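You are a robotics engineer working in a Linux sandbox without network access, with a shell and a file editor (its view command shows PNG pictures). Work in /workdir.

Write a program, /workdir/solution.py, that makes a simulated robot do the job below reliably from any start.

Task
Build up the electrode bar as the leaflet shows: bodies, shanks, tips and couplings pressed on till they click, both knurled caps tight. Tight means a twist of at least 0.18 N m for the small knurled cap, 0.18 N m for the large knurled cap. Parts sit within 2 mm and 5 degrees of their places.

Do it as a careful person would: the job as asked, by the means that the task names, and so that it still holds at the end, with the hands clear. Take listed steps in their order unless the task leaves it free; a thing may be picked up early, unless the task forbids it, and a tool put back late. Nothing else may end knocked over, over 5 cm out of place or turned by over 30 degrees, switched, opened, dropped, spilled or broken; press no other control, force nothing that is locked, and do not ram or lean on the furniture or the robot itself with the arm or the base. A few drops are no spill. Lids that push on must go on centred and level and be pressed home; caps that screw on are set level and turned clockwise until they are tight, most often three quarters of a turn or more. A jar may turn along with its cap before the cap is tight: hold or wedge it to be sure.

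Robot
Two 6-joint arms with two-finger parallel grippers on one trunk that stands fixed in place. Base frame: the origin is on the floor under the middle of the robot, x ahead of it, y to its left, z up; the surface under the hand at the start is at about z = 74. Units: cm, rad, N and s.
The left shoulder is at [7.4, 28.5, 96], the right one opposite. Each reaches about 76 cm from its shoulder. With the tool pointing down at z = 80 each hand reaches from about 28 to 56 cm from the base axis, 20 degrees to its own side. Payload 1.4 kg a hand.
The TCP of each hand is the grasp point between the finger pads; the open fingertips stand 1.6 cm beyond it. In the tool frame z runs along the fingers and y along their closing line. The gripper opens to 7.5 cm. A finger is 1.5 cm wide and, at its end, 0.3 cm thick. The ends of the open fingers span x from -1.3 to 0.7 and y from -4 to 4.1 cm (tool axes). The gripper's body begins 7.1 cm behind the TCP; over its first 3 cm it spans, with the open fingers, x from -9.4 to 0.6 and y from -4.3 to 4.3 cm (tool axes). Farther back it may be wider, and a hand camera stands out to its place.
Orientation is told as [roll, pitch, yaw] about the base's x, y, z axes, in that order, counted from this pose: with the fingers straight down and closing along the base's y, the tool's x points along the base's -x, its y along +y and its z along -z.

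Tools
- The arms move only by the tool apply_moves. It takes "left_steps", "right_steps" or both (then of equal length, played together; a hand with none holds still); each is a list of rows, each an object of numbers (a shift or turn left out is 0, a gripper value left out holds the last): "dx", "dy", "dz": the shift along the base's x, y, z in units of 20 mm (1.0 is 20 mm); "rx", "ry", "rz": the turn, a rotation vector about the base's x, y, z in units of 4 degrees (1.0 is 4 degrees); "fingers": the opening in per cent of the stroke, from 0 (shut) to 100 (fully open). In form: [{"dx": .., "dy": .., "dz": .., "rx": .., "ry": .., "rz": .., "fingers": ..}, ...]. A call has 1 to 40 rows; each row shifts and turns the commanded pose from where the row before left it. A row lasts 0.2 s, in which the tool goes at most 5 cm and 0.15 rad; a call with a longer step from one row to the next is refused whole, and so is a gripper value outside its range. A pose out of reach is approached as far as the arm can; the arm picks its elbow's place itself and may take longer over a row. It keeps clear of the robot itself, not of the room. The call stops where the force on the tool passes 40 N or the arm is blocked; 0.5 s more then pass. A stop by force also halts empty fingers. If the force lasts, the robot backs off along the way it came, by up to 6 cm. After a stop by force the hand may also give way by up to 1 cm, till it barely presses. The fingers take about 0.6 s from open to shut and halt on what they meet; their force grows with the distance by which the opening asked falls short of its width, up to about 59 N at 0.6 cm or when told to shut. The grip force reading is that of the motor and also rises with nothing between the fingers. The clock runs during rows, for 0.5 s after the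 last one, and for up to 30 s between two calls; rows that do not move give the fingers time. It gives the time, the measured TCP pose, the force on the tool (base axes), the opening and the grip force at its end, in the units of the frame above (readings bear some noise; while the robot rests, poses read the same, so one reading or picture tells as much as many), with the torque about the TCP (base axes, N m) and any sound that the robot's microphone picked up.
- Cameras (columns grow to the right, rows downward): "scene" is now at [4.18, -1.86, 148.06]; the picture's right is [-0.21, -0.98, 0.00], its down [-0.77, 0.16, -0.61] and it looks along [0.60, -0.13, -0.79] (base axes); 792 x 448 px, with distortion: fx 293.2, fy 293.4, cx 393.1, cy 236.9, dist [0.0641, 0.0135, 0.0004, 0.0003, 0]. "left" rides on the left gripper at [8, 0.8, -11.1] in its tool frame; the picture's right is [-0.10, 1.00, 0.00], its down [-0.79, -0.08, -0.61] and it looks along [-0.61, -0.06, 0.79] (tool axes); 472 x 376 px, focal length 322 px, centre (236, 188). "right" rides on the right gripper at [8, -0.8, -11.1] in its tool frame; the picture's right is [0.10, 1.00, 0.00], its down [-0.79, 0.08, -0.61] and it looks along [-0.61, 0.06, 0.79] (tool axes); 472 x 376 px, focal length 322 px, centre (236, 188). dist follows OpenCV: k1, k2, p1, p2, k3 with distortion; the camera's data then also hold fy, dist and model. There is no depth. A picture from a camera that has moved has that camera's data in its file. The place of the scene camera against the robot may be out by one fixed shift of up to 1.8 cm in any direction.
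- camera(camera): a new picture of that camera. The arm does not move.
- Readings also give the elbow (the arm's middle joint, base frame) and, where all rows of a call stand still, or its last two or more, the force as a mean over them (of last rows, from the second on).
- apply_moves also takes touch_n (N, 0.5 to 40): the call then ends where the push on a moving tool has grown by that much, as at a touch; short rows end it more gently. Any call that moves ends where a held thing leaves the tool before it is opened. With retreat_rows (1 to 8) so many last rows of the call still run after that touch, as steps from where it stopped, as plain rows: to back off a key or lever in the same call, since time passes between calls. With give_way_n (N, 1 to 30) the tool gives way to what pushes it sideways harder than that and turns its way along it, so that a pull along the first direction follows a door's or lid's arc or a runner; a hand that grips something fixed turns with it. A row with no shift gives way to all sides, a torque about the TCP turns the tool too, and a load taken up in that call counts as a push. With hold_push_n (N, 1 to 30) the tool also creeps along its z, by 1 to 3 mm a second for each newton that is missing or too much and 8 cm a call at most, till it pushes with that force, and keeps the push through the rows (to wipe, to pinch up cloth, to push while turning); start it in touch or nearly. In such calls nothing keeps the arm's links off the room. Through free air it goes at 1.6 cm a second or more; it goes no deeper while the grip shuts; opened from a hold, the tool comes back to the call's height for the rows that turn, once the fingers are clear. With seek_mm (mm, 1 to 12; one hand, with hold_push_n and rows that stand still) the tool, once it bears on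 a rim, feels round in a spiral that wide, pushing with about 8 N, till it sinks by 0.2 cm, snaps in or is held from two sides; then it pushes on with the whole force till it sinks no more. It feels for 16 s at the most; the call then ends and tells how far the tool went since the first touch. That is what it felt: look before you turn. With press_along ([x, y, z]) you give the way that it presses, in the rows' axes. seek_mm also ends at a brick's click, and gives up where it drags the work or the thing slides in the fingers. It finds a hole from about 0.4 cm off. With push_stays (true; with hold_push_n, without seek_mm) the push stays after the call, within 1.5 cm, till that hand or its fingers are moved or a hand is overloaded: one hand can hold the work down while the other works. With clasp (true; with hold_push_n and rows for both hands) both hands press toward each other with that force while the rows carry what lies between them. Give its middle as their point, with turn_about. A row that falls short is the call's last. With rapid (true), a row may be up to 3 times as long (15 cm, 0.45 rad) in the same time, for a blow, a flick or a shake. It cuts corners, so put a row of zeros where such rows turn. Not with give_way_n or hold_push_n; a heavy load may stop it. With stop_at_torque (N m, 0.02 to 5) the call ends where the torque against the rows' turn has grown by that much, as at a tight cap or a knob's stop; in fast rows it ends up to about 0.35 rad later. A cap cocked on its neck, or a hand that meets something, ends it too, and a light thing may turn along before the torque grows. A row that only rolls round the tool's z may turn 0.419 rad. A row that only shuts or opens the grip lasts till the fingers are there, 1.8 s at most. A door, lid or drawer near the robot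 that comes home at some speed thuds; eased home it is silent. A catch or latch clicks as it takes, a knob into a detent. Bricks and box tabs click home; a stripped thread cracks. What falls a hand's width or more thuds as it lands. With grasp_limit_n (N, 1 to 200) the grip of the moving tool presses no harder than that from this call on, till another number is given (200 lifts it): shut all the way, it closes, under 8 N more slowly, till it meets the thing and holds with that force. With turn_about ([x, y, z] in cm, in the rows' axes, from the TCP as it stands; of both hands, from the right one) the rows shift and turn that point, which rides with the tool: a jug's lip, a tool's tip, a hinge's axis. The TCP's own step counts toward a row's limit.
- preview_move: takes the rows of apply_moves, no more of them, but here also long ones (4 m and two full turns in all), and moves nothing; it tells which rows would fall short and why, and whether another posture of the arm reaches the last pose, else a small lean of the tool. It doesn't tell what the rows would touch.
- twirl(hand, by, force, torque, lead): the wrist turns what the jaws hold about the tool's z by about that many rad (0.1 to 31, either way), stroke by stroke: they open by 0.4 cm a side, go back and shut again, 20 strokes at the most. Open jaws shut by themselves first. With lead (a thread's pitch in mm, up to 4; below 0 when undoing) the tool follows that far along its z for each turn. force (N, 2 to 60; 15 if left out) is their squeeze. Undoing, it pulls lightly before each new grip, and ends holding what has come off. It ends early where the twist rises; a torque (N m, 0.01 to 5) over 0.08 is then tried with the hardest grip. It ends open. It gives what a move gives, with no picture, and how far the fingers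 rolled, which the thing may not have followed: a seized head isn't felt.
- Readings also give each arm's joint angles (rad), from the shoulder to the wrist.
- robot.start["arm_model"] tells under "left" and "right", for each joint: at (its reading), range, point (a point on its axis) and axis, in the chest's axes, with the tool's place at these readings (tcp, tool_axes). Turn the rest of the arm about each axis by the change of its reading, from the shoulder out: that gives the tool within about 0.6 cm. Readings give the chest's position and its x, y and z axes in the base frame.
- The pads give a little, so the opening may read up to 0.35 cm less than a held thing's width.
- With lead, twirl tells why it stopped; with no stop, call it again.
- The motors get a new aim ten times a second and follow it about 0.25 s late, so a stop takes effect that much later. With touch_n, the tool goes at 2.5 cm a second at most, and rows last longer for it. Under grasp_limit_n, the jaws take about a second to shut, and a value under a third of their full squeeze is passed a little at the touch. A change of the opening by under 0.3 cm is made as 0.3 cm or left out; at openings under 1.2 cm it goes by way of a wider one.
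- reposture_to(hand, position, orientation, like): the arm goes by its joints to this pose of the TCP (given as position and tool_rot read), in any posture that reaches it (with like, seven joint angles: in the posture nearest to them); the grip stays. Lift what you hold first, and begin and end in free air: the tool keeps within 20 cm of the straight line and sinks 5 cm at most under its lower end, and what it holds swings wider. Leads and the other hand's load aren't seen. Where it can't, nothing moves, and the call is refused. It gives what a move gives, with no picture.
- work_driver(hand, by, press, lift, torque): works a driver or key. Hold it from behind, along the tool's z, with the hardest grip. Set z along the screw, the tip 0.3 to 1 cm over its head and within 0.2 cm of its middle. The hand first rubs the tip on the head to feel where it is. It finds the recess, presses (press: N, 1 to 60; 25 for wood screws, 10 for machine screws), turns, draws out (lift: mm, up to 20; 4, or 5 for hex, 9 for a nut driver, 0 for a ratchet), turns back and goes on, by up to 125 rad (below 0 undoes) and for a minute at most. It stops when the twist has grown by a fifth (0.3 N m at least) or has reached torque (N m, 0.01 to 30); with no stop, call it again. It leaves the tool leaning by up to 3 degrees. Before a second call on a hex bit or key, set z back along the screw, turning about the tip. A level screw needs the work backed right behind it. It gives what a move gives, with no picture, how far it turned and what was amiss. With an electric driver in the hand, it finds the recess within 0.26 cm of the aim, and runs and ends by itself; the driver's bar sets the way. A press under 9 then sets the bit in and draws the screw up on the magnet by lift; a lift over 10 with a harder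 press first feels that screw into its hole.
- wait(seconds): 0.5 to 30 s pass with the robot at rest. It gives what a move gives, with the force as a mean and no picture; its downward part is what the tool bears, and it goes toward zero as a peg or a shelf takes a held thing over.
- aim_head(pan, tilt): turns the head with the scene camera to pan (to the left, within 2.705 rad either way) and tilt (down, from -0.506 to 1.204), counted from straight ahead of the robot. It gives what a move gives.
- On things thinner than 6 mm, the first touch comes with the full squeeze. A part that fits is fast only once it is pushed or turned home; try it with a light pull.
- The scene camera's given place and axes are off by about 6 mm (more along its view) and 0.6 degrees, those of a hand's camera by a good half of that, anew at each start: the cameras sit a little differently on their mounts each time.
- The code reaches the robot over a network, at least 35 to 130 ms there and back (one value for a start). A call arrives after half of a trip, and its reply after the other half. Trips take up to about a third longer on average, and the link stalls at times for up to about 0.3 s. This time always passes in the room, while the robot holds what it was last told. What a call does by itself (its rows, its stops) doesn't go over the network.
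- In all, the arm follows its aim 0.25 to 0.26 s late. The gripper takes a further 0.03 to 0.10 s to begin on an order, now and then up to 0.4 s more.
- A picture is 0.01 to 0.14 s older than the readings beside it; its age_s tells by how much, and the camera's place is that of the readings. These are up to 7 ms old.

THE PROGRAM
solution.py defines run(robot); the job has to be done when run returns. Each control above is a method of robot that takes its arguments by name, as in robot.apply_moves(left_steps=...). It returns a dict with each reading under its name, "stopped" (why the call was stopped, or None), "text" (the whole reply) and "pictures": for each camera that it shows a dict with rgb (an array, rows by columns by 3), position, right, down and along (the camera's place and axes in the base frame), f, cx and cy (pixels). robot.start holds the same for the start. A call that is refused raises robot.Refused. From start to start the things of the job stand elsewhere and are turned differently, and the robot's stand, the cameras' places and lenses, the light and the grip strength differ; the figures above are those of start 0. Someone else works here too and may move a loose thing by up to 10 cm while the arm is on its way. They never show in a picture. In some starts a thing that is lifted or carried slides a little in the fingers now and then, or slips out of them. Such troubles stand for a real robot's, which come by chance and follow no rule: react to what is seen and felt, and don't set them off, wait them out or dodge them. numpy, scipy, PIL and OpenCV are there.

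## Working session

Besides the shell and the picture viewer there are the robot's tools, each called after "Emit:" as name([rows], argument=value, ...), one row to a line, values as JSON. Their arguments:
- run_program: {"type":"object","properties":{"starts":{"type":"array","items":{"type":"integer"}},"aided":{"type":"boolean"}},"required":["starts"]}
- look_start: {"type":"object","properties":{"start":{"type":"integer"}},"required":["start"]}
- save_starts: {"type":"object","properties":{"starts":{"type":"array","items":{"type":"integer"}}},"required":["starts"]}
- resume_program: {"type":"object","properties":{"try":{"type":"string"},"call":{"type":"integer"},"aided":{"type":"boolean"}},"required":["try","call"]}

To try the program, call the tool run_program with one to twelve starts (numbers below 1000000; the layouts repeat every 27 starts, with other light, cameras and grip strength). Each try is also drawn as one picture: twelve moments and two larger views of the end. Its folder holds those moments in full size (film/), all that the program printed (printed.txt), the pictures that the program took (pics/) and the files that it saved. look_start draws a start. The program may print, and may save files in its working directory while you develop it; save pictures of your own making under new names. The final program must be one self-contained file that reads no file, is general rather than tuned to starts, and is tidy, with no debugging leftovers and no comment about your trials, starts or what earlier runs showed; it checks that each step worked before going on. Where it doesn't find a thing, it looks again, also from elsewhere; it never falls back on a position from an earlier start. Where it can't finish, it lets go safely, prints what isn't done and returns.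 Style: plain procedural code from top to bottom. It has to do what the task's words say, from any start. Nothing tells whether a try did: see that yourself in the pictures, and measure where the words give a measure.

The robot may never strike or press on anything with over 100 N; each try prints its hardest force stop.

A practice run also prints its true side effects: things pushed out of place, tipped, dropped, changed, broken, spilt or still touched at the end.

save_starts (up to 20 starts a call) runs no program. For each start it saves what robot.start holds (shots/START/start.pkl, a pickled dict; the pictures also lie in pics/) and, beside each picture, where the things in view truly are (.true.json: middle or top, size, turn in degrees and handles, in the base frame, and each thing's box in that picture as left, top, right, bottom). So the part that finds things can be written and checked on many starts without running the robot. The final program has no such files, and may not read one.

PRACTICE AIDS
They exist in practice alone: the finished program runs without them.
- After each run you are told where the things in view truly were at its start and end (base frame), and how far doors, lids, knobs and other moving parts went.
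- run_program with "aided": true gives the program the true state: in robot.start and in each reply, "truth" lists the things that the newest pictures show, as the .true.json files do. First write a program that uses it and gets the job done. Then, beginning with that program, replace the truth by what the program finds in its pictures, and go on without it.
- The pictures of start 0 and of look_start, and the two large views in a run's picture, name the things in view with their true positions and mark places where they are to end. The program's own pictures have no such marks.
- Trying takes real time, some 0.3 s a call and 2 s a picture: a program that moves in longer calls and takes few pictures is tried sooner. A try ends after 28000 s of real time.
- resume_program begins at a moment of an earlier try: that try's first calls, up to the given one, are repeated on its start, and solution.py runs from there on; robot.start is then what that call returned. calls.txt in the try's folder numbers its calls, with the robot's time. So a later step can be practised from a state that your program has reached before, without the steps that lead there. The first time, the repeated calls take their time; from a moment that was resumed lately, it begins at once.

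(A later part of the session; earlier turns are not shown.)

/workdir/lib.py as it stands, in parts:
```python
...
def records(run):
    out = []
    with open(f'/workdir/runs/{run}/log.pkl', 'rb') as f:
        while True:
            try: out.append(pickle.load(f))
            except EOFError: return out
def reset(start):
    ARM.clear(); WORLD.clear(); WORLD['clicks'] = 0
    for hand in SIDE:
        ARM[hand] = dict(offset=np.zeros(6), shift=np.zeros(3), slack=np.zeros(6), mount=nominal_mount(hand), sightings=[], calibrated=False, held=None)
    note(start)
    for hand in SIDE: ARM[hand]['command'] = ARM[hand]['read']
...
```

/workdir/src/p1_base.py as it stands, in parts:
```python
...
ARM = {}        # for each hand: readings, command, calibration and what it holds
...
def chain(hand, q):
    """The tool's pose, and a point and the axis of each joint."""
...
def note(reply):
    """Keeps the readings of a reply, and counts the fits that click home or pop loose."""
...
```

View /workdir/tmp/a.png

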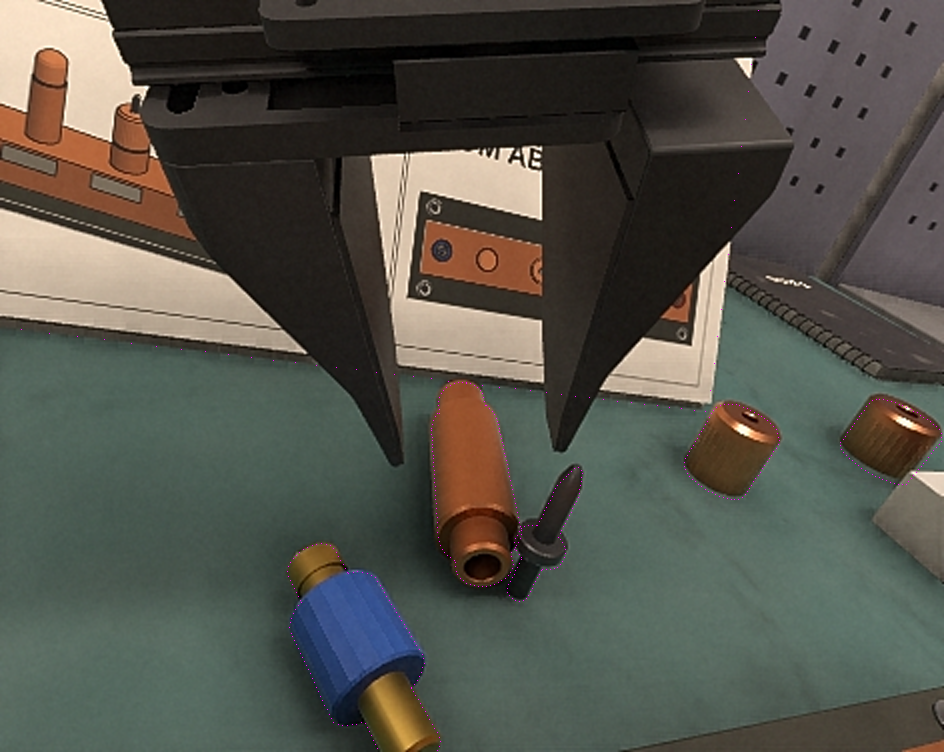

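```bash
cd /workdir && grep -h "out of reach" runs/0*/out.txt | cut -c1-200; cat > tmp/t7.py <<'EOF'
from lib import *
R = records('025_start2'); reset(R[0][2])
for i in (61, 62, 63, 64):
    note(R[i][2]); q = ARM['right']['q']; p, r, J, _ = chain('right', q)
    print(i, R[i][0], p, np.degrees(q), 'elbow', J[2], 'wrist', J[3], 'centre', J[4], 'cam', p + r @ [8, 0, -11], len(R[i][1].get('right_steps', [])))
print(R[63][1])
EOF
python3 tmp/t7.py | cut -c1-600
```

```text
   !! #63 t=88.5 apply_moves {} ["right hand out of reach, approached as far as the arm can: row 3 (row 3: the arm would meet the robot's body; short by 2.4 cm and 0.0 rad)"]
61 apply_moves [ 26.21 -39.17  88.38] [-37.52 -10.12 136.96  42.43  63.36 -38.86] elbow [  3.91 -28.39 121.99] wrist [ 22.31 -42.52 112.1 ] centre [ 23.4  -43.36 104.85] cam [ 14.5  -42.05  94.67] 1
62 camera [ 26.21 -39.17  88.38] [-37.52 -10.12 136.96  42.43  63.36 -38.86] elbow [  3.91 -28.39 121.99] wrist [ 22.31 -42.52 112.1 ] centre [ 23.4  -43.36 104.85] cam [ 14.5  -42.05  94.67] 0
63 apply_moves [ 26.27 -29.29  88.57] [ -9.63 -22.02 144.96  37.31  72.93 -11.12] elbow [ -1.79 -28.68 120.47] wrist [ 21.7  -32.66 112.19] centre [ 24.16 -33.08 105.24] cam [ 14.85 -32.12  95.39] 6
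64 apply_moves [ 26.26 -29.29  88.56] [ -9.64 -22.04 145.    37.29  72.93 -11.12] elbow [ -1.79 -28.68 120.47] wrist [ 21.69 -32.66 112.18] centre [ 24.15 -33.08 105.23] cam [ 14.84 -32.12  95.38] 1
{'right_steps': [{'dx': 0.21454134041750983, 'dy': 1.9788441270777106, 'dz': 0.04352099131521925, 'rx': -0.16087950510365284, 'ry': 0.4703251956258828, 'rz': 0.18190882697558847, 'fingers': 0.0}, {'dx': -0.08093004841238027, 'dy': 1.986834147373445, 'dz': 0.044030834928925344, 'rx': -0.16763433532077793, 'ry': 0.1782636417054548, 'rz': 0.03148304552848847, 'fingers': 0.0}, {'dx': -0.3427681287644031, 'dy': 1.884039381814219, 'dz': 0.010422241214470773, 'rx': -0.03552866342925783, 'ry': -0.07153457255834446, 'rz': -0.035845996420584704, 'fingers': 0.0}, {'dx': -0.5689666308267345, 'dy': 1.76097
```

```bash
cd /workdir && ls && wc -l src/*.py && cat build.sh && cat ed.py
```

```text
__pycache__
barfit.py
build.sh
dev.py
dev_m.py
dev_survey.py
dev_x1.py
dig.py
ed.py
harness.py
kfit.py
kin.py
lib.py
mont.py
moved.py
pics
runs
shots
solution.py
src
start0
tmp
vis.py
  234 src/p1_base.py
  376 src/p2_cam.py
  338 src/p3_things.py
  191 src/p4_room.py
  162 src/p5_plan.py
  136 src/p6_look.py
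  290 src/p7_act.py
 1727 total
#!/bin/bash
# build.sh [devfile]: with a devfile, the dev harness is appended
cd /workdir
if [ -n "$1" ]; then cat src/p*.py | sed 's/^def run(robot)/def main(robot)/' > solution.py; [ "$1" != - ] && cat "$@" >> solution.py; cat harness.py >> solution.py; else cat src/p*.py > solution.py; fi
python3 -c "import ast;ast.parse(open('solution.py').read())" && wc -l solution.py
import glob, re
def _f(f):
    return glob.glob('/workdir/src/' + f + '*')[0] if f.startswith('p') else f
def sub(f, a, b):
    f = _f(f); s = open(f).read(); assert s.count(a) == 1, (f, a[:60], s.count(a)); open(f, 'w').write(s.replace(a, b))
def func(f, name, text):
    """replace a top-level function"""
    f = _f(f); s = open(f).read()
    m = re.search(r'^def ' + name + r'\(.*?\n(?=\n\n|\Z)', s, re.S | re.M); assert m, name
    open(f, 'w').write(s[:m.start()] + text.strip('\n') + '\n' + s[m.end():])
```

```bash
cd /workdir && cat src/p1*.py src/p2*.py
```

```text
"""Builds up the electrode bar: bodies, bushes, pins, caps, tubes, shanks, tips and couplings.

Lengths are in cm and angles in rad. A pose is a pair (position, rotation matrix) in the base frame.
"""
import cv2
import numpy as np
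from scipy.spatial import ConvexHull
from scipy.spatial.transform import Rotation

# ---------------------------------------------------------------------------------------------- the robot

SIDE = {'left': 1.0, 'right': -1.0}
OTHER = {'left': 'right', 'right': 'left'}
UP = np.array([0.0, 0.0, 1.0])
TOOL_DOWN = np.diag([-1.0, 1.0, -1.0])
JOINT_LOW = np.array([-2.583, -1.535, 0.035, -1.535, 0.035, -2.059])
JOINT_HIGH = np.array([3.019, 2.059, 3.054, 1.535, 3.106, 2.059])
JOINT_PLAY = np.radians([0.13, 0.0, 0.0, 0.0, 0.06, 0.04])
JOINT_LAG = np.radians([0.14, 0.42, 0.25, 0.15, 0.28, 0.22])
JOINT_STIFFNESS = np.array([80.0, 80.0, 80.0, 10.0, 10.0, 10.0])
UPPER_ARM, FOREARM, WRIST, FOREARM_BEND = 26.4, 25.22, 7.38, 0.2402
WRIST_TO_TCP = np.array([4.35, 0.0, 16.67])
STROKE = 7.5
TABLE = 74.0

WORLD = {}      # the robot, the bar, the furniture and the parts, as they are known now
ARM = {}        # for each hand: readings, command, calibration and what it holds


class Trouble(Exception):
    """A step didn't work; the caller may try it again."""


def unit(v):
    return v / np.maximum(np.linalg.norm(v, axis=-1, keepdims=True), 1e-9)


def turn(v):
    return Rotation.from_rotvec(v).as_matrix()


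def turn_vector(m):
    return Rotation.from_matrix(m).as_rotvec()


def about(axis, angle):
    """Rotation matrices about a coordinate axis, for one angle or an array of them."""
    angle = np.asarray(angle, float)
    i, j = (axis + 1) % 3, (axis + 2) % 3
    m = np.zeros(angle.shape + (3, 3))
    m[..., axis, axis] = 1
    m[..., i, i] = m[..., j, j] = np.cos(angle)
    m[..., j, i] = np.sin(angle)
    m[..., i, j] = -np.sin(angle)
    return m


def nearest_rotation(m):
    u, _, v = np.linalg.svd(m)
    return u @ v


def axis_frame(axis):
    """A rotation whose z is the given axis."""
    x = unit(np.cross(UP if abs(axis[2]) < 0.9 else [0, 1.0, 0], axis))
    return np.array([x, np.cross(axis, x), axis]).T


def angle_between(a, b):
    return np.arccos(np.clip(np.dot(a, b), -1, 1))


def tool_rotation(yaw, lean=0.0, roll=0.0):
    """Fingers down, turned by yaw, leaning away from the camera's side, then sideways."""
    return about(2, yaw) @ about(1, -np.asarray(lean)) @ about(0, roll) @ TOOL_DOWN


def chain(hand, q):
    """The tool's pose, and a point and the axis of each joint."""
    s = SIDE[hand]
    plane = about(2, -s * q[0])
    base = np.array([6, 30 * s, 96.0])
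    shoulder = base + 2 * plane[:, 0]
    elbow = shoulder + UPPER_ARM * (plane @ about(1, q[1]))[:, 2]
    wrist = elbow + FOREARM * (plane @ about(1, q[1] + q[2] - FOREARM_BEND))[:, 2]
    link = plane @ about(1, q[1] + q[2] + q[3])
    centre = wrist + WRIST * link[:, 2]
    rot = link @ about(0, -s * (q[4] - np.pi / 2)) @ about(2, -s * q[5])
    points = np.array([base, shoulder, elbow, wrist, centre, centre])
    axes = np.array([-s * UP, plane[:, 1], plane[:, 1], plane[:, 1], -s * link[:, 0], -s * rot[:, 2]])
    return centre + rot @ WRIST_TO_TCP, rot, points, axes


def forward(hand, q):
    return chain(hand, q)[:2]


def inverse(hand, pos, rot):
    """Joint angles for one pose or an array of poses. Out of reach, the elbow is straight."""
    s = SIDE[hand]
    d = pos - rot @ WRIST_TO_TCP - [6, 30 * s, 96.0]
    swing = np.arctan2(d[..., 1], d[..., 0])
    m = about(2, -swing) @ rot
    pitch = np.arctan2(m[..., 0, 2], m[..., 2, 2]) % (2 * np.pi)
    side = -np.arcsin(np.clip(m[..., 1, 2], -1, 1))
    m = about(0, -side) @ about(1, -pitch) @ m
    roll = np.arctan2(m[..., 1, 0], m[..., 0, 0])
    x = np.hypot(d[..., 0], d[..., 1]) - 2 - WRIST * np.sin(pitch)
    z = d[..., 2] - WRIST * np.cos(pitch)
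    span = np.hypot(x, z)
    bend = np.arccos(np.clip((span ** 2 - UPPER_ARM ** 2 - FOREARM ** 2) / (2 * UPPER_ARM * FOREARM), -1, 1))
    lift = np.arctan2(x, z) - np.arctan2(FOREARM * np.sin(bend), UPPER_ARM + FOREARM * np.cos(bend))
    elbow = bend + FOREARM_BEND
    return np.stack(np.broadcast_arrays(-s * swing, lift, elbow, pitch - lift - elbow, np.pi / 2 - s * side, -s * roll), -1)


def true_chain(hand, q):
    """The chain as it truly stands at these readings."""
    pos, rot, points, axes = chain(hand, q + ARM[hand]['offset'])
    return pos + ARM[hand]['shift'], rot, points + ARM[hand]['shift'], axes


def readings_for(hand, pos, rot):
    """The joint readings at which the tool is truly at this pose."""
    return inverse(hand, pos - ARM[hand]['shift'], rot) - ARM[hand]['offset']


def ease(hand, pos, rot):
    """How well the arm reaches a pose: below 0 not at all, from 1 on with room to spare."""
    q = readings_for(hand, pos, rot)
    room = np.minimum(q - JOINT_LOW, JOINT_HIGH - q)
    room[..., 4] -= 0.25
    room[..., 2] = np.minimum(q[..., 2] - FOREARM_BEND - 0.2, 2.85 - q[..., 2]) / 2
    return (room.min(-1) - 0.05) / 0.2


# ---------------------------------------------------------------------------------------------- moving

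def note(reply):
    """Keeps the readings of a reply, and counts the fits that click home or pop loose."""
    heard = str(reply.get('heard'))
    WORLD['clicks'] += heard.count('snap') - heard.count('pop')
    for hand, arm in ARM.items():
        if hand + '_position' not in reply:
            continue
        rot = Rotation.from_euler('xyz', reply[hand + '_tool_rot']).as_matrix() @ TOOL_DOWN
        arm['read'] = (np.array(reply[hand + '_position'], float), rot)
        q = inverse(hand, *arm['read'])
        arm['slack'] = np.clip(arm['slack'] - (q - arm.get('q', q)), -JOINT_PLAY, JOINT_PLAY)
        arm['q'] = q
        arm['gap'] = reply[hand + '_finger_gap']
        arm['force'] = np.array(reply[hand + '_force'], float)
    return reply


def pose(hand):
    """Where the tool truly is."""
    arm = ARM[hand]
    return true_chain(hand, arm['q'] + arm['slack'])[:2]


def command_for(hand, q):
    """The command under which the soft joints come to these readings, with the weight that the hand bears."""
    pos, rot, points, axes = true_chain(hand, q)
    levers = np.cross(axes, pos + rot @ ARM[hand]['bearing'] - points)[:, 2] / 100
    return forward(hand, q + levers * ARM[hand]['weight'] / JOINT_STIFFNESS)


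def straight(start, end, step):
    """The poses along a straight line."""
    spin = turn_vector(end[1] @ start[1].T)
    count = int(max(np.linalg.norm(end[0] - start[0]) / step, np.linalg.norm(spin) / 0.145)) + 1
    return [(start[0] + t * (end[0] - start[0]), turn(t * spin) @ start[1]) for t in np.arange(1, count + 1) / count]


def jointwise(hand, q0, q1):
    """The commands along an even movement of the joints."""
    fine = [forward(hand, q0 + t * (q1 - q0)) for t in np.linspace(0, 1, 9)]
    longest = max(max(np.linalg.norm(a[0] - b[0]) / 4.2, np.linalg.norm(turn_vector(a[1] @ b[1].T)) / 0.135)
                  for a, b in zip(fine, fine[1:]))
    count = int(8 * longest) + 1
    return [command_for(hand, q0 + t * (q1 - q0)) for t in np.arange(1, count + 1) / count]


def play(hand, path, gap=None, **options):
    """Leads a hand's command along a path. After a stop the command is where the hand is."""
    arm, rows = ARM[hand], []
    for station in path:
        for pos, rot in straight(arm['command'], station, 4.8):
            step = np.r_[(pos - arm['command'][0]) / 2, np.degrees(turn_vector(rot @ arm['command'][1].T)) / 4]
            rows.append(dict(zip(('dx', 'dy', 'dz', 'rx', 'ry', 'rz'), step.tolist())))
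            if gap is not None:
                rows[-1]['fingers'] = float(np.clip(100 * gap / STROKE, 0, 100))
            arm['command'] = (pos, rot)
    for first in range(0, len(rows), 40):
        reply = note(WORLD['robot'].apply_moves(**{hand + '_steps': rows[first:first + 40]}, **options))
        if reply['stopped'] or 'out of reach' in reply['text']:
            arm['command'] = arm['read']
            break
    return reply


def must(reply):
    if reply['stopped']:
        raise Trouble(reply['stopped'])


def follow(hand, poses, gap=None, pause=0, **options):
    """Leads the tool through poses nearby, pushing each joint by as much as its friction makes it lag."""
    arm = ARM[hand]
    angles = np.array([readings_for(hand, *station) for station in poses])
    way = angles[-1] - arm['q'] - arm['slack']
    extra = arm['trim'] + (JOINT_LAG + JOINT_PLAY) * np.clip(2 * way / JOINT_LAG, -1, 1)
    path = [command_for(hand, q + extra) for q in angles]
    return play(hand, path + path[-1:] * pause, gap, **options)


def move(hand, pos, rot, gap=None, step=2.0, pause=0, **options):
    return follow(hand, straight(pose(hand), (pos, rot), step), gap, pause, **options)


def reach(hand, pos, rot, tolerance, point=np.zeros(3), step=2.0):
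    """Moves to a pose nearby, and corrects till a point of the tool is there. Its height matters least."""
    arm = ARM[hand]
    for _ in range(5):
        must(move(hand, pos, rot, step=step, pause=1))
        now = pose(hand)
        if np.linalg.norm((now[0] - pos + (now[1] - rot) @ point) * [1, 1, 0.4]) < tolerance:
            break
        arm['trim'] = np.clip(arm['trim'] + 0.5 * (readings_for(hand, pos, rot) - arm['q'] - arm['slack']), -0.02, 0.02)


def stay(hand, rows=2, gap=None, **options):
    return play(hand, [ARM[hand]['command']] * rows, gap, **options)


# ---------------------------------------------------------------------------------------------- pictures

FINGER_OUTLINE = np.array([[-4.54, 0.175, -3.04], [-0.757, -0.02, 1.31], [0.45, 0.013, 1.665], [0.545, 0.265, 1.63],
                           [0.62, 0.754, -1.208], [0.64, 1.733, -3.606]])


def nominal_mount(hand):
    """The pose of a hand's camera in its tool frame, by design."""
    s = SIDE[hand]
    axes = [[-0.0975 * s, 0.9952, 0], [-0.7872, -0.077 * s, -0.6118], [-0.6089, -0.0596 * s, 0.791]]
    return np.array([8.04, 0.79 * s, -11.03]), nearest_rotation(np.array(axes).T)


def make_view(name, picture):
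    """A picture with its camera's pose and the state of the hands."""
    axes = nearest_rotation(np.array([picture['right'], picture['down'], picture['along']], float).T)
    view = dict(name=name, pos=np.array(picture['position'], float), rot=axes, f=picture['f'],
                centre=np.array([picture['cx'], picture['cy']]) - 0.5, dist=picture.get('dist'),
                image=cv2.GaussianBlur(picture['rgb'].astype(np.float32), (0, 0), 0.6),
                hands={hand: (arm['q'] + arm['slack'], arm['gap']) for hand, arm in ARM.items()})
    place_view(view)
    return view


def place_view(view):
    """Sets the hands' and the camera's poses by the present calibration."""
    view['tools'] = {hand: true_chain(hand, q)[:2] for hand, (q, _) in view['hands'].items()}
    if view['name'] in ARM:
        pos, rot = view['tools'][view['name']]
        mount_pos, mount_rot = ARM[view['name']]['mount']
        view['pos'], view['rot'] = pos + rot @ mount_pos, rot @ mount_rot


def photograph(name):
    return make_view(name, WORLD['robot'].camera(camera=name)['pictures'][name])


def project(view, points):
    local = (points - view['pos']) @ view['rot']
    flat = local[..., :2] / np.maximum(local[..., 2:], 0.5)
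    if view['dist'] is not None:
        r2 = np.minimum((flat ** 2).sum(-1, keepdims=True), 4)
        flat = flat * (1 + view['dist'][0] * r2 + view['dist'][1] * r2 ** 2)
    return flat * view['f'] + view['centre']


def at_height(view, pixels, height):
    """The points at this height that the pixels show."""
    bent = flat = (np.asarray(pixels, float) - view['centre']) / view['f']
    for _ in range(0 if view['dist'] is None else 6):
        r2 = (flat ** 2).sum(-1, keepdims=True)
        flat = bent / (1 + view['dist'][0] * r2 + view['dist'][1] * r2 ** 2)
    rays = np.concatenate([flat, np.ones(flat.shape[:-1] + (1,))], -1) @ view['rot'].T
    return view['pos'] + rays * ((height - view['pos'][2]) / np.minimum(rays[..., 2:], -0.02))


def sample(image, pixels):
    grid = pixels.reshape(len(pixels), -1, 2).astype(np.float32)
    values = cv2.remap(image, grid[..., 0], grid[..., 1], cv2.INTER_LINEAR, borderMode=cv2.BORDER_REPLICATE)
    return values.reshape(pixels.shape[:-1] + image.shape[2:])


def unmasked(mask, pixels):
    """Which pixels lie in the picture and off the mask."""
    inside = ((pixels > 2) & (pixels < np.array(mask.shape[::-1]) - 3)).all(-1)
    index = np.rint(pixels * inside[..., None]).astype(int)
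    return inside & (mask[index[..., 1], index[..., 0]] == 0)


def paint(mask, view, pieces, value=1):
    """Fills the outlines of convex pieces, each given by its corners."""
    for piece in pieces:
        piece = piece[(piece - view['pos']) @ view['rot'][:, 2] > 1]
        if len(piece) > 2:
            corners = np.rint(np.clip(project(view, piece), -3000, 3000) * 8).astype(np.int32)
            cv2.fillConvexPoly(mask, cv2.convexHull(corners), value, shift=3)
    return mask


def grown(mask, pixels):
    return cv2.dilate(mask, cv2.getStructuringElement(cv2.MORPH_ELLIPSE, (2 * pixels + 1,) * 2))


def box_corners(low, high):
    return np.array([[x, y, z] for x in (low[0], high[0]) for y in (low[1], high[1]) for z in (low[2], high[2])], float)


def hand_pieces(gap, with_camera):
    """The gripper as convex pieces in its tool frame."""
    tip = np.array([[0.45, 0, 1.6], [-0.65, 0, 1.6], [0.45, 0.3, 1.6], [-0.65, 0.3, 1.6]])
    knee = np.array([[0.62, 0, -1.2], [-3.1, 0, -1.2], [0.62, 0.76, -1.2], [-3.1, 0.76, -1.2]])
    root = np.array([[0.7, 0, -5.8], [-7.4, 0, -5.8], [0.7, 2.7, -5.8], [-7.4, 2.7, -5.8]])
    foot = box_corners((-9.4, 0, -9), (0.3, 2.7, -7.2))
    pieces = [(np.vstack(pair) + [0, gap / 2, 0]) * [1, s, 1]
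              for pair in ((tip, knee), (knee, root), (root, foot)) for s in (1, -1)]
    pieces += [box_corners((-9.4, -5.2, -11), (0.3, 5.2, -7.2)), box_corners((-9.4, -3.3, -9), (0.9, 3.3, -6.5))]
    if with_camera:
        pieces += [box_corners((-7.6, -3.2, -27), (-1.1, 3.2, -11)), box_corners((-1, -1, -12), (8, 1, -10)),
                   box_corners((6, -2.8, -14.5), (11, 2.8, -9.5))]
    return pieces


def arm_mask(view, margin=2):
    """The pixels that show the robot."""
    mask = np.zeros(view['image'].shape[:2], np.uint8)
    for hand, (q, gap) in view['hands'].items():
        pos, rot = view['tools'][hand]
        paint(mask, view, [pos + piece @ rot.T for piece in hand_pieces(gap, hand != view['name'])])
        if hand != view['name']:
            joints = true_chain(hand, q)[2]
            cube = box_corners((-4.5,) * 3, (4.5,) * 3)
            paint(mask, view, [np.vstack([a + cube, b + cube]) for a, b in zip(joints[1:4], joints[2:5])])
    return grown(mask, margin)


def edge_normals(view, points, along, outward):
    """Where edge points lie in the picture, and their outward normals there."""
    pixels = project(view, points)
    normals = unit((project(view, points + 0.01 * along) - pixels)[:, ::-1] * [1, -1])
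    return pixels, normals * np.sign(((project(view, points + 0.01 * outward) - pixels) * normals).sum(1))[:, None]


def find_edges(image, pixels, normals, reach, polarity):
    """How far along each normal the best edge lies, and its strength. The colour must change by the polarity."""
    offsets = np.arange(-reach - 1, reach + 1.01, 0.5)
    line = pixels[:, None] + offsets[:, None] * normals[:, None]
    aside = (normals[:, ::-1] * [1, -1])[:, None]
    profile = (sample(image, line) + sample(image, line + aside) + sample(image, line - aside)) / 3
    change, offsets = profile[:, 2:] - profile[:, :-2], offsets[1:-1]
    size = np.linalg.norm(change, axis=2) * ((change * polarity[:, None]).sum(2) >= 0)
    peaks = np.zeros_like(size)
    peaks[:, 1:-1] = size[:, 1:-1] * (size[:, 1:-1] >= size[:, 2:]) * (size[:, 1:-1] > size[:, :-2])
    best = np.argmax(np.minimum(peaks, 25) * np.exp(-(offsets / reach) ** 2), 1).clip(1, len(offsets) - 2)
    a, b, c = (size[np.arange(len(best)), best + i] for i in (-1, 0, 1))
    return offsets[best] + 0.25 * np.clip((a - c) / np.minimum(a - 2 * b + c, -1e-3), -1, 1), peaks[np.arange(len(best)), best]


def edge_slopes(view, points, normals, pivot):
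    """How far edge points move along their normals as they are shifted, or turned about the pivot."""
    local = (points - view['pos']) @ view['rot']
    depth = local[:, 2:]
    slope = np.hstack([normals, -(normals * local[:, :2]).sum(1, keepdims=True) / depth]) * view['f'] / depth @ view['rot'].T
    return np.hstack([slope, np.cross(points - pivot, slope)])


def robust_step(slopes, shifts, strengths, reach, prior, so_far):
    """The change of the unknowns that suits most edges, its information matrix and the share of edges that agree."""
    step = np.zeros(slopes.shape[1])
    trust = np.minimum(strengths / 12, 1) * (strengths > 3)
    for scale in np.maximum(np.array([0.5, 0.3, 0.15, 0.15]) * reach, 0.5):
        weights = 0.2 * trust / (1 + ((shifts - slopes @ step) / scale) ** 2) ** 2 / scale ** 2
        information = slopes.T @ (slopes * weights[:, None])
        step = np.linalg.solve(information + prior, slopes.T @ (weights * shifts) - prior @ so_far)
    return step, information, np.mean((np.abs(shifts - slopes @ step) < 0.9) & (strengths > 3))


def spread(*sigmas):
    return np.diag(1 / np.array(sigmas, float) ** 2)


def fit_mount(hand, views):
    """Finds how the camera sits on the hand, from where its pictures show the open fingers."""
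    views = [view for view in views if view['hands'][hand][1] > 1]
    counts = (14, 4, 3, 7, 12)
    line = np.vstack([a + (b - a) * (np.arange(n)[:, None] + 0.5) / n
                      for a, b, n in zip(FINGER_OUTLINE, FINGER_OUTLINE[1:], counts)])
    along = np.repeat(np.diff(FINGER_OUTLINE, axis=0), counts, axis=0)
    inner = np.arange(len(line)) < sum(counts[:2])
    nominal = nominal_mount(hand)

    def finger_edges(view, mount):
        gap = view['hands'][hand][1]
        seen = ~inner | (gap > 2.5)
        camera = dict(view, pos=mount[0], rot=mount[1])
        for s in (1, -1):
            points = (line[seen] + [0, gap / 2, 0]) * [1, s, 1]
            pixels = project(camera, points)
            ahead = project(camera, points + 0.01 * along[seen] * [1, s, 1]) - pixels
            yield camera, points, pixels, unit(ahead[:, ::-1] * [s, -s])

    shifts = np.stack(np.meshgrid(*[np.arange(-0.9, 0.91, 0.1)] * 3), -1).reshape(-1, 3)
    score = -8 * (shifts ** 2).sum(1)
    for view in views:
        bright = np.log(view['image'].sum(2) + 20)
        for camera, points, _, normals in finger_edges(view, nominal):
            pixels = project(camera, points - shifts[:, None])
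            score += np.clip(sample(bright, pixels + 2 * normals) - sample(bright, pixels - 2 * normals), -0.3, 0.3).sum(1)
    mount = (nominal[0] + shifts[np.argmax(score)], nominal[1])
    for reach in (4, 3, 2, 2):
        found = [(-edge_slopes(camera, points, normals, mount[0]),
                  *find_edges(view['image'], pixels, normals, reach, np.ones((len(points), 3))))
                 for view in views for camera, points, pixels, normals in finger_edges(view, mount)]
        so_far = np.r_[mount[0] - nominal[0], turn_vector(mount[1] @ nominal[1].T)]
        step, information, _ = robust_step(*map(np.concatenate, zip(*found)), reach, spread(.3, .3, .3, .004, .004, .004), so_far)
        mount = (mount[0] + step[:3], turn(step[3:]) @ mount[1])
    ARM[hand]['mount'] = mount
    ARM[hand]['mount seen'] = (so_far + step, information + spread(.3, .3, .3, .004, .004, .004))


# ---------------------------------------------------------------------------------------------- the bar

BAR_HALF = np.array([2.4, 15.66])
BAR_TOP = 4.2
PLATE_HALF = np.array([4.83, 16.52])
PLATE_TOP = 0.8
HOLES = {'IN': (13.8, 0.5), 'LONG': (9.2, 0.81), 'SMALL': (3.2, 0.81),
         'LARGE': (-3.2, 0.81), 'SHORT': (-9.2, 0.81), 'OUT': (-13.8, 0.5)}


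def bar_edge_table():
    """Points on the bar's edges, each with its direction, outward side, face and colour change."""
    rows = []

    def add(a, b, outward, face, polarity):
        a, b = np.array(a, float), np.array(b, float)
        count = max(2, round(np.linalg.norm(b - a) / 0.5))
        rows.extend((a + (b - a) * (i + 0.5) / count, unit(b - a), outward, face, polarity) for i in range(count))

    for half, z, on_top, polarity in ((BAR_HALF, BAR_TOP, True, (-1, 0, 0)), (BAR_HALF, PLATE_TOP, False, (-1, 0.5, 0.5)),
                                      (PLATE_HALF, PLATE_TOP, True, (0, 0, 0))):
        x, y = half
        for s in (1, -1):
            add((s * x, -y, z), (s * x, y, z), (s, 0, 0), UP if on_top else (s, 0, 0), polarity)
            add((-x, s * y, z), (x, s * y, z), (0, s, 0), UP if on_top else (0, s, 0), polarity)
    for y, radius in HOLES.values():
        for angle in np.arange(16) * np.pi / 8:
            out = np.array([np.cos(angle), np.sin(angle), 0])
            rows.append(([0, y, BAR_TOP] + radius * out, np.cross(UP, out), out, UP, (0, 0, 0)))
        for s in (1, -1) if radius > 0.6 else ():
            x, z = -BAR_HALF[0], 3.24 + 0.69 * s
            add((x, y - 1.83, z), (x, y + 1.83, z), (0, 0, s), (-1, 0, 0), (0, -1, -1))
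            add((x, y + 1.83 * s, 2.55), (x, y + 1.83 * s, 3.93), (0, s, 0), (-1, 0, 0), (0, -1, -1))
    return np.array([[np.array(v, float) for v in row] for row in rows]).transpose(1, 0, 2)


BAR_EDGES = bar_edge_table()


def hidden_by_box(points, eye, low, high):
    rays = np.where(np.abs(eye - points) < 1e-9, 1e-9, eye - points)
    a, b = (low - points) / rays, (high - points) / rays
    enter, leave = np.minimum(a, b).max(-1), np.maximum(a, b).min(-1)
    return (leave > enter) & (leave > 0) & (enter < 1)


def copper_evidence(view):
    """For each pixel, from -1 to 1: is it redder than the bench and the robot?"""
    log = np.log(view['image'] + 8)
    return np.clip((log[..., 0] - log[..., 1] - 0.15) * 6, -1, 1)


def camera_on_bar(view):
    """The view with its camera's pose in the bar's frame."""
    pos, rot = WORLD['bar']
    return dict(view, pos=rot.T @ (view['pos'] - pos), rot=rot.T @ view['rot'])


def aim_at_bar(camera, mask):
    """Turns an uncalibrated camera till the bar's outline covers the copper in its picture."""
    copper = cv2.resize(copper_evidence(camera) * (mask == 0), None, fx=0.25, fy=0.25, interpolation=cv2.INTER_AREA)
    corners = box_corners((*-BAR_HALF, PLATE_TOP), (*BAR_HALF, BAR_TOP))
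    turns = np.stack(np.meshgrid(np.arange(-9, 10), np.arange(-9, 10), np.arange(-8, 9, 2)), -1).reshape(-1, 3)
    rots = camera['rot'] @ turn(np.radians(turns))
    scores = -0.3 * (turns ** 2).sum(1)
    for i, rot in enumerate(rots):
        outline = cv2.convexHull((4 * (project(dict(camera, rot=rot), corners) - 1.5)).astype(np.int32))
        scores[i] += (copper * cv2.fillConvexPoly(np.zeros(copper.shape, np.uint8), outline, 1, shift=4)).sum()
    camera['rot'] = rots[np.argmax(scores)]


def fit_bar(camera, mask, reaches, prior):
    """Moves a camera, given in the bar's frame, till the bar's edges fit. Gives the agreement and the information."""
    points, along, outward, faces, polarity = BAR_EDGES
    start = camera['pos'], camera['rot']
    for reach in reaches:
        pixels, normals = edge_normals(camera, points, along, outward)
        seen = (unit(camera['pos'] - points) * faces).sum(1) > 0.2
        seen &= ~hidden_by_box(points, camera['pos'], np.r_[0.02 - BAR_HALF, 0], np.r_[BAR_HALF, BAR_TOP] - 0.02)
        seen &= unmasked(mask, pixels) & ((points - camera['pos']) @ camera['rot'][:, 2] > 3)
        if seen.sum() < 30:
            return 0.0, None
        shifts, strengths = find_edges(camera['image'], pixels[seen], normals[seen], reach, polarity[seen])
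        so_far = np.r_[camera['pos'] - start[0], turn_vector(camera['rot'] @ start[1].T)]
        slopes = -edge_slopes(camera, points[seen], normals[seen], camera['pos'])
        step, information, agreement = robust_step(slopes, shifts, strengths, reach, prior, so_far)
        camera['pos'], camera['rot'] = camera['pos'] + step[:3], turn(step[3:]) @ camera['rot']
    return agreement, information


def top_view(view, channel, height, cell):
    """A channel of the picture laid out as a map of the bench at this height, and the place of each cell."""
    x, y = np.meshgrid(np.arange(22, 100, cell), np.arange(-80, 65, cell), indexing='ij')
    places = np.stack([x, y, np.full(x.shape, float(height))], -1)
    pixels = project(view, places)
    return sample(channel.astype(np.float32), pixels) * unmasked(arm_mask(view), pixels), places


def best_rectangle(evidence, places, half, yaws):
    """The middle and the yaw of the rectangle that covers most evidence on a map, and the share that it covers."""
    cell = places[1, 0, 0] - places[0, 0, 0]
    reach = int(np.hypot(*half) / cell) + 1
    grid = np.stack(np.meshgrid(*[np.arange(-reach, reach + 1) * cell] * 2, indexing='ij'), -1)
    best = (-np.inf,)
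    for yaw in yaws:
        kernel = (np.abs(grid @ about(2, yaw)[:2, :2]) < half).all(-1).astype(np.float32)
        cover = cv2.filter2D(evidence.astype(np.float32), -1, kernel / kernel.sum(), borderType=cv2.BORDER_CONSTANT)
        index = np.unravel_index(np.argmax(cover), cover.shape)
        best = max(best, (cover[index], yaw, tuple(places[index][:2])))
    return np.array(best[2]), best[1], best[0]


def find_bar(view):
    """Finds the bar in a picture from the head."""
    evidence, places = top_view(view, copper_evidence(view), TABLE + BAR_TOP - 1, 0.4)
    middle, yaw, share = best_rectangle(evidence, places, BAR_HALF, np.radians(np.arange(-60, 61, 2)))
    if share < 0.5:
        raise Trouble("the bar isn't in view")
    WORLD['bar'] = (np.r_[middle, TABLE], about(2, yaw))


def calibrate():
    """Fits the bar's pose and each arm's joint offsets, shift and camera mount to all sightings of the bar."""
    for _ in range(3):
        bar_pos, bar_rot = WORLD['bar']
        matrix, vector = np.zeros((34, 34)), np.zeros(34)

        def add(slopes, weight, error):
            matrix[:] += slopes.T @ weight @ slopes
            vector[:] += slopes.T @ weight @ error

        unknown = np.eye(34)
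        if 'floor' in WORLD:
            add(unknown[:4], spread(1e-3, 1e-3, 1e-3, 1e-4), np.zeros(4))
        add(unknown[:4], spread(3, 3, 0.05, 0.1), np.array([0, 0, TABLE - bar_pos[2], 0]))
        for i, (hand, arm) in enumerate(ARM.items()):
            joints, shift, mount = np.split(unknown[4 + 15 * i:19 + 15 * i], (6, 9))
            nominal, (seen, information) = nominal_mount(hand), arm['mount seen']
            add(joints, spread(0.008, 0.01, 0.014, 0.05, 0.05, 0.05), -arm['offset'])
            add(mount, information, seen - np.r_[arm['mount'][0] - nominal[0], turn_vector(arm['mount'][1] @ nominal[1].T)])
            home = np.array([35, 25 * SIDE[hand], 90.0])
            pos, _, points, axes = true_chain(hand, inverse(hand, home, TOOL_DOWN))
            add(np.cross(axes, pos - points).T @ joints + shift, spread(0.6, 0.6, 0.6), home - pos)
            for q, camera_pos, camera_rot, covariance in arm['sightings']:
                pos, rot, points, axes = true_chain(hand, q)
                eye = pos + rot @ arm['mount'][0]
                measured = bar_pos + bar_rot @ camera_pos
                error = np.r_[measured - eye, turn_vector(bar_rot @ camera_rot @ (rot @ arm['mount'][1]).T)]
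                slopes = np.hstack([np.cross(axes, eye - points), axes]).T @ joints + np.kron(np.eye(2), rot) @ mount
                slopes[:3] += shift - unknown[:3]
                slopes[:, 3] = -np.r_[np.cross(UP, measured - bar_pos), UP]
                both = np.kron(np.eye(2), bar_rot)
                weight = np.linalg.inv(both @ covariance @ both.T + np.diag([0.06 ** 2] * 3 + [0.0025 ** 2] * 3))
                add(slopes, weight / (1 + error @ weight @ error / 20 * arm['calibrated']), error)
        step = np.linalg.solve(matrix, vector)
        WORLD['bar'] = (bar_pos + step[:3], about(2, step[3]) @ bar_rot)
        for arm, change in zip(ARM.values(), step[4:].reshape(2, 15)):
            arm['offset'], arm['shift'] = arm['offset'] + change[:6], arm['shift'] + change[6:9]
            arm['mount'] = (arm['mount'][0] + change[9:12], turn(change[12:]) @ arm['mount'][1])


def sight_bar(view, mask):
    """Measures a hand camera's pose against the bar and keeps the sighting. Gives that camera, or None."""
    arm = ARM[view['name']]
    camera = camera_on_bar(view)
    if arm['calibrated']:
        agreement, information = fit_bar(camera, mask, (8, 5, 3, 2, 2), spread(.5, .5, .5, .02, .02, .02))
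    else:
        aim_at_bar(camera, mask)
        agreement, information = fit_bar(camera, mask, (12, 10, 8, 6, 4, 3, 2, 2), spread(1.5, 1.5, 1.5, .1, .1, .1))
    if agreement < (0.55 if 'floor' in WORLD else 0.68):
        return None
    covariance = np.linalg.inv(information + spread(2, 2, 2, .2, .2, .2))
    arm['sightings'].append((view['hands'][view['name']][0], camera['pos'], camera['rot'], covariance))
    return camera
```

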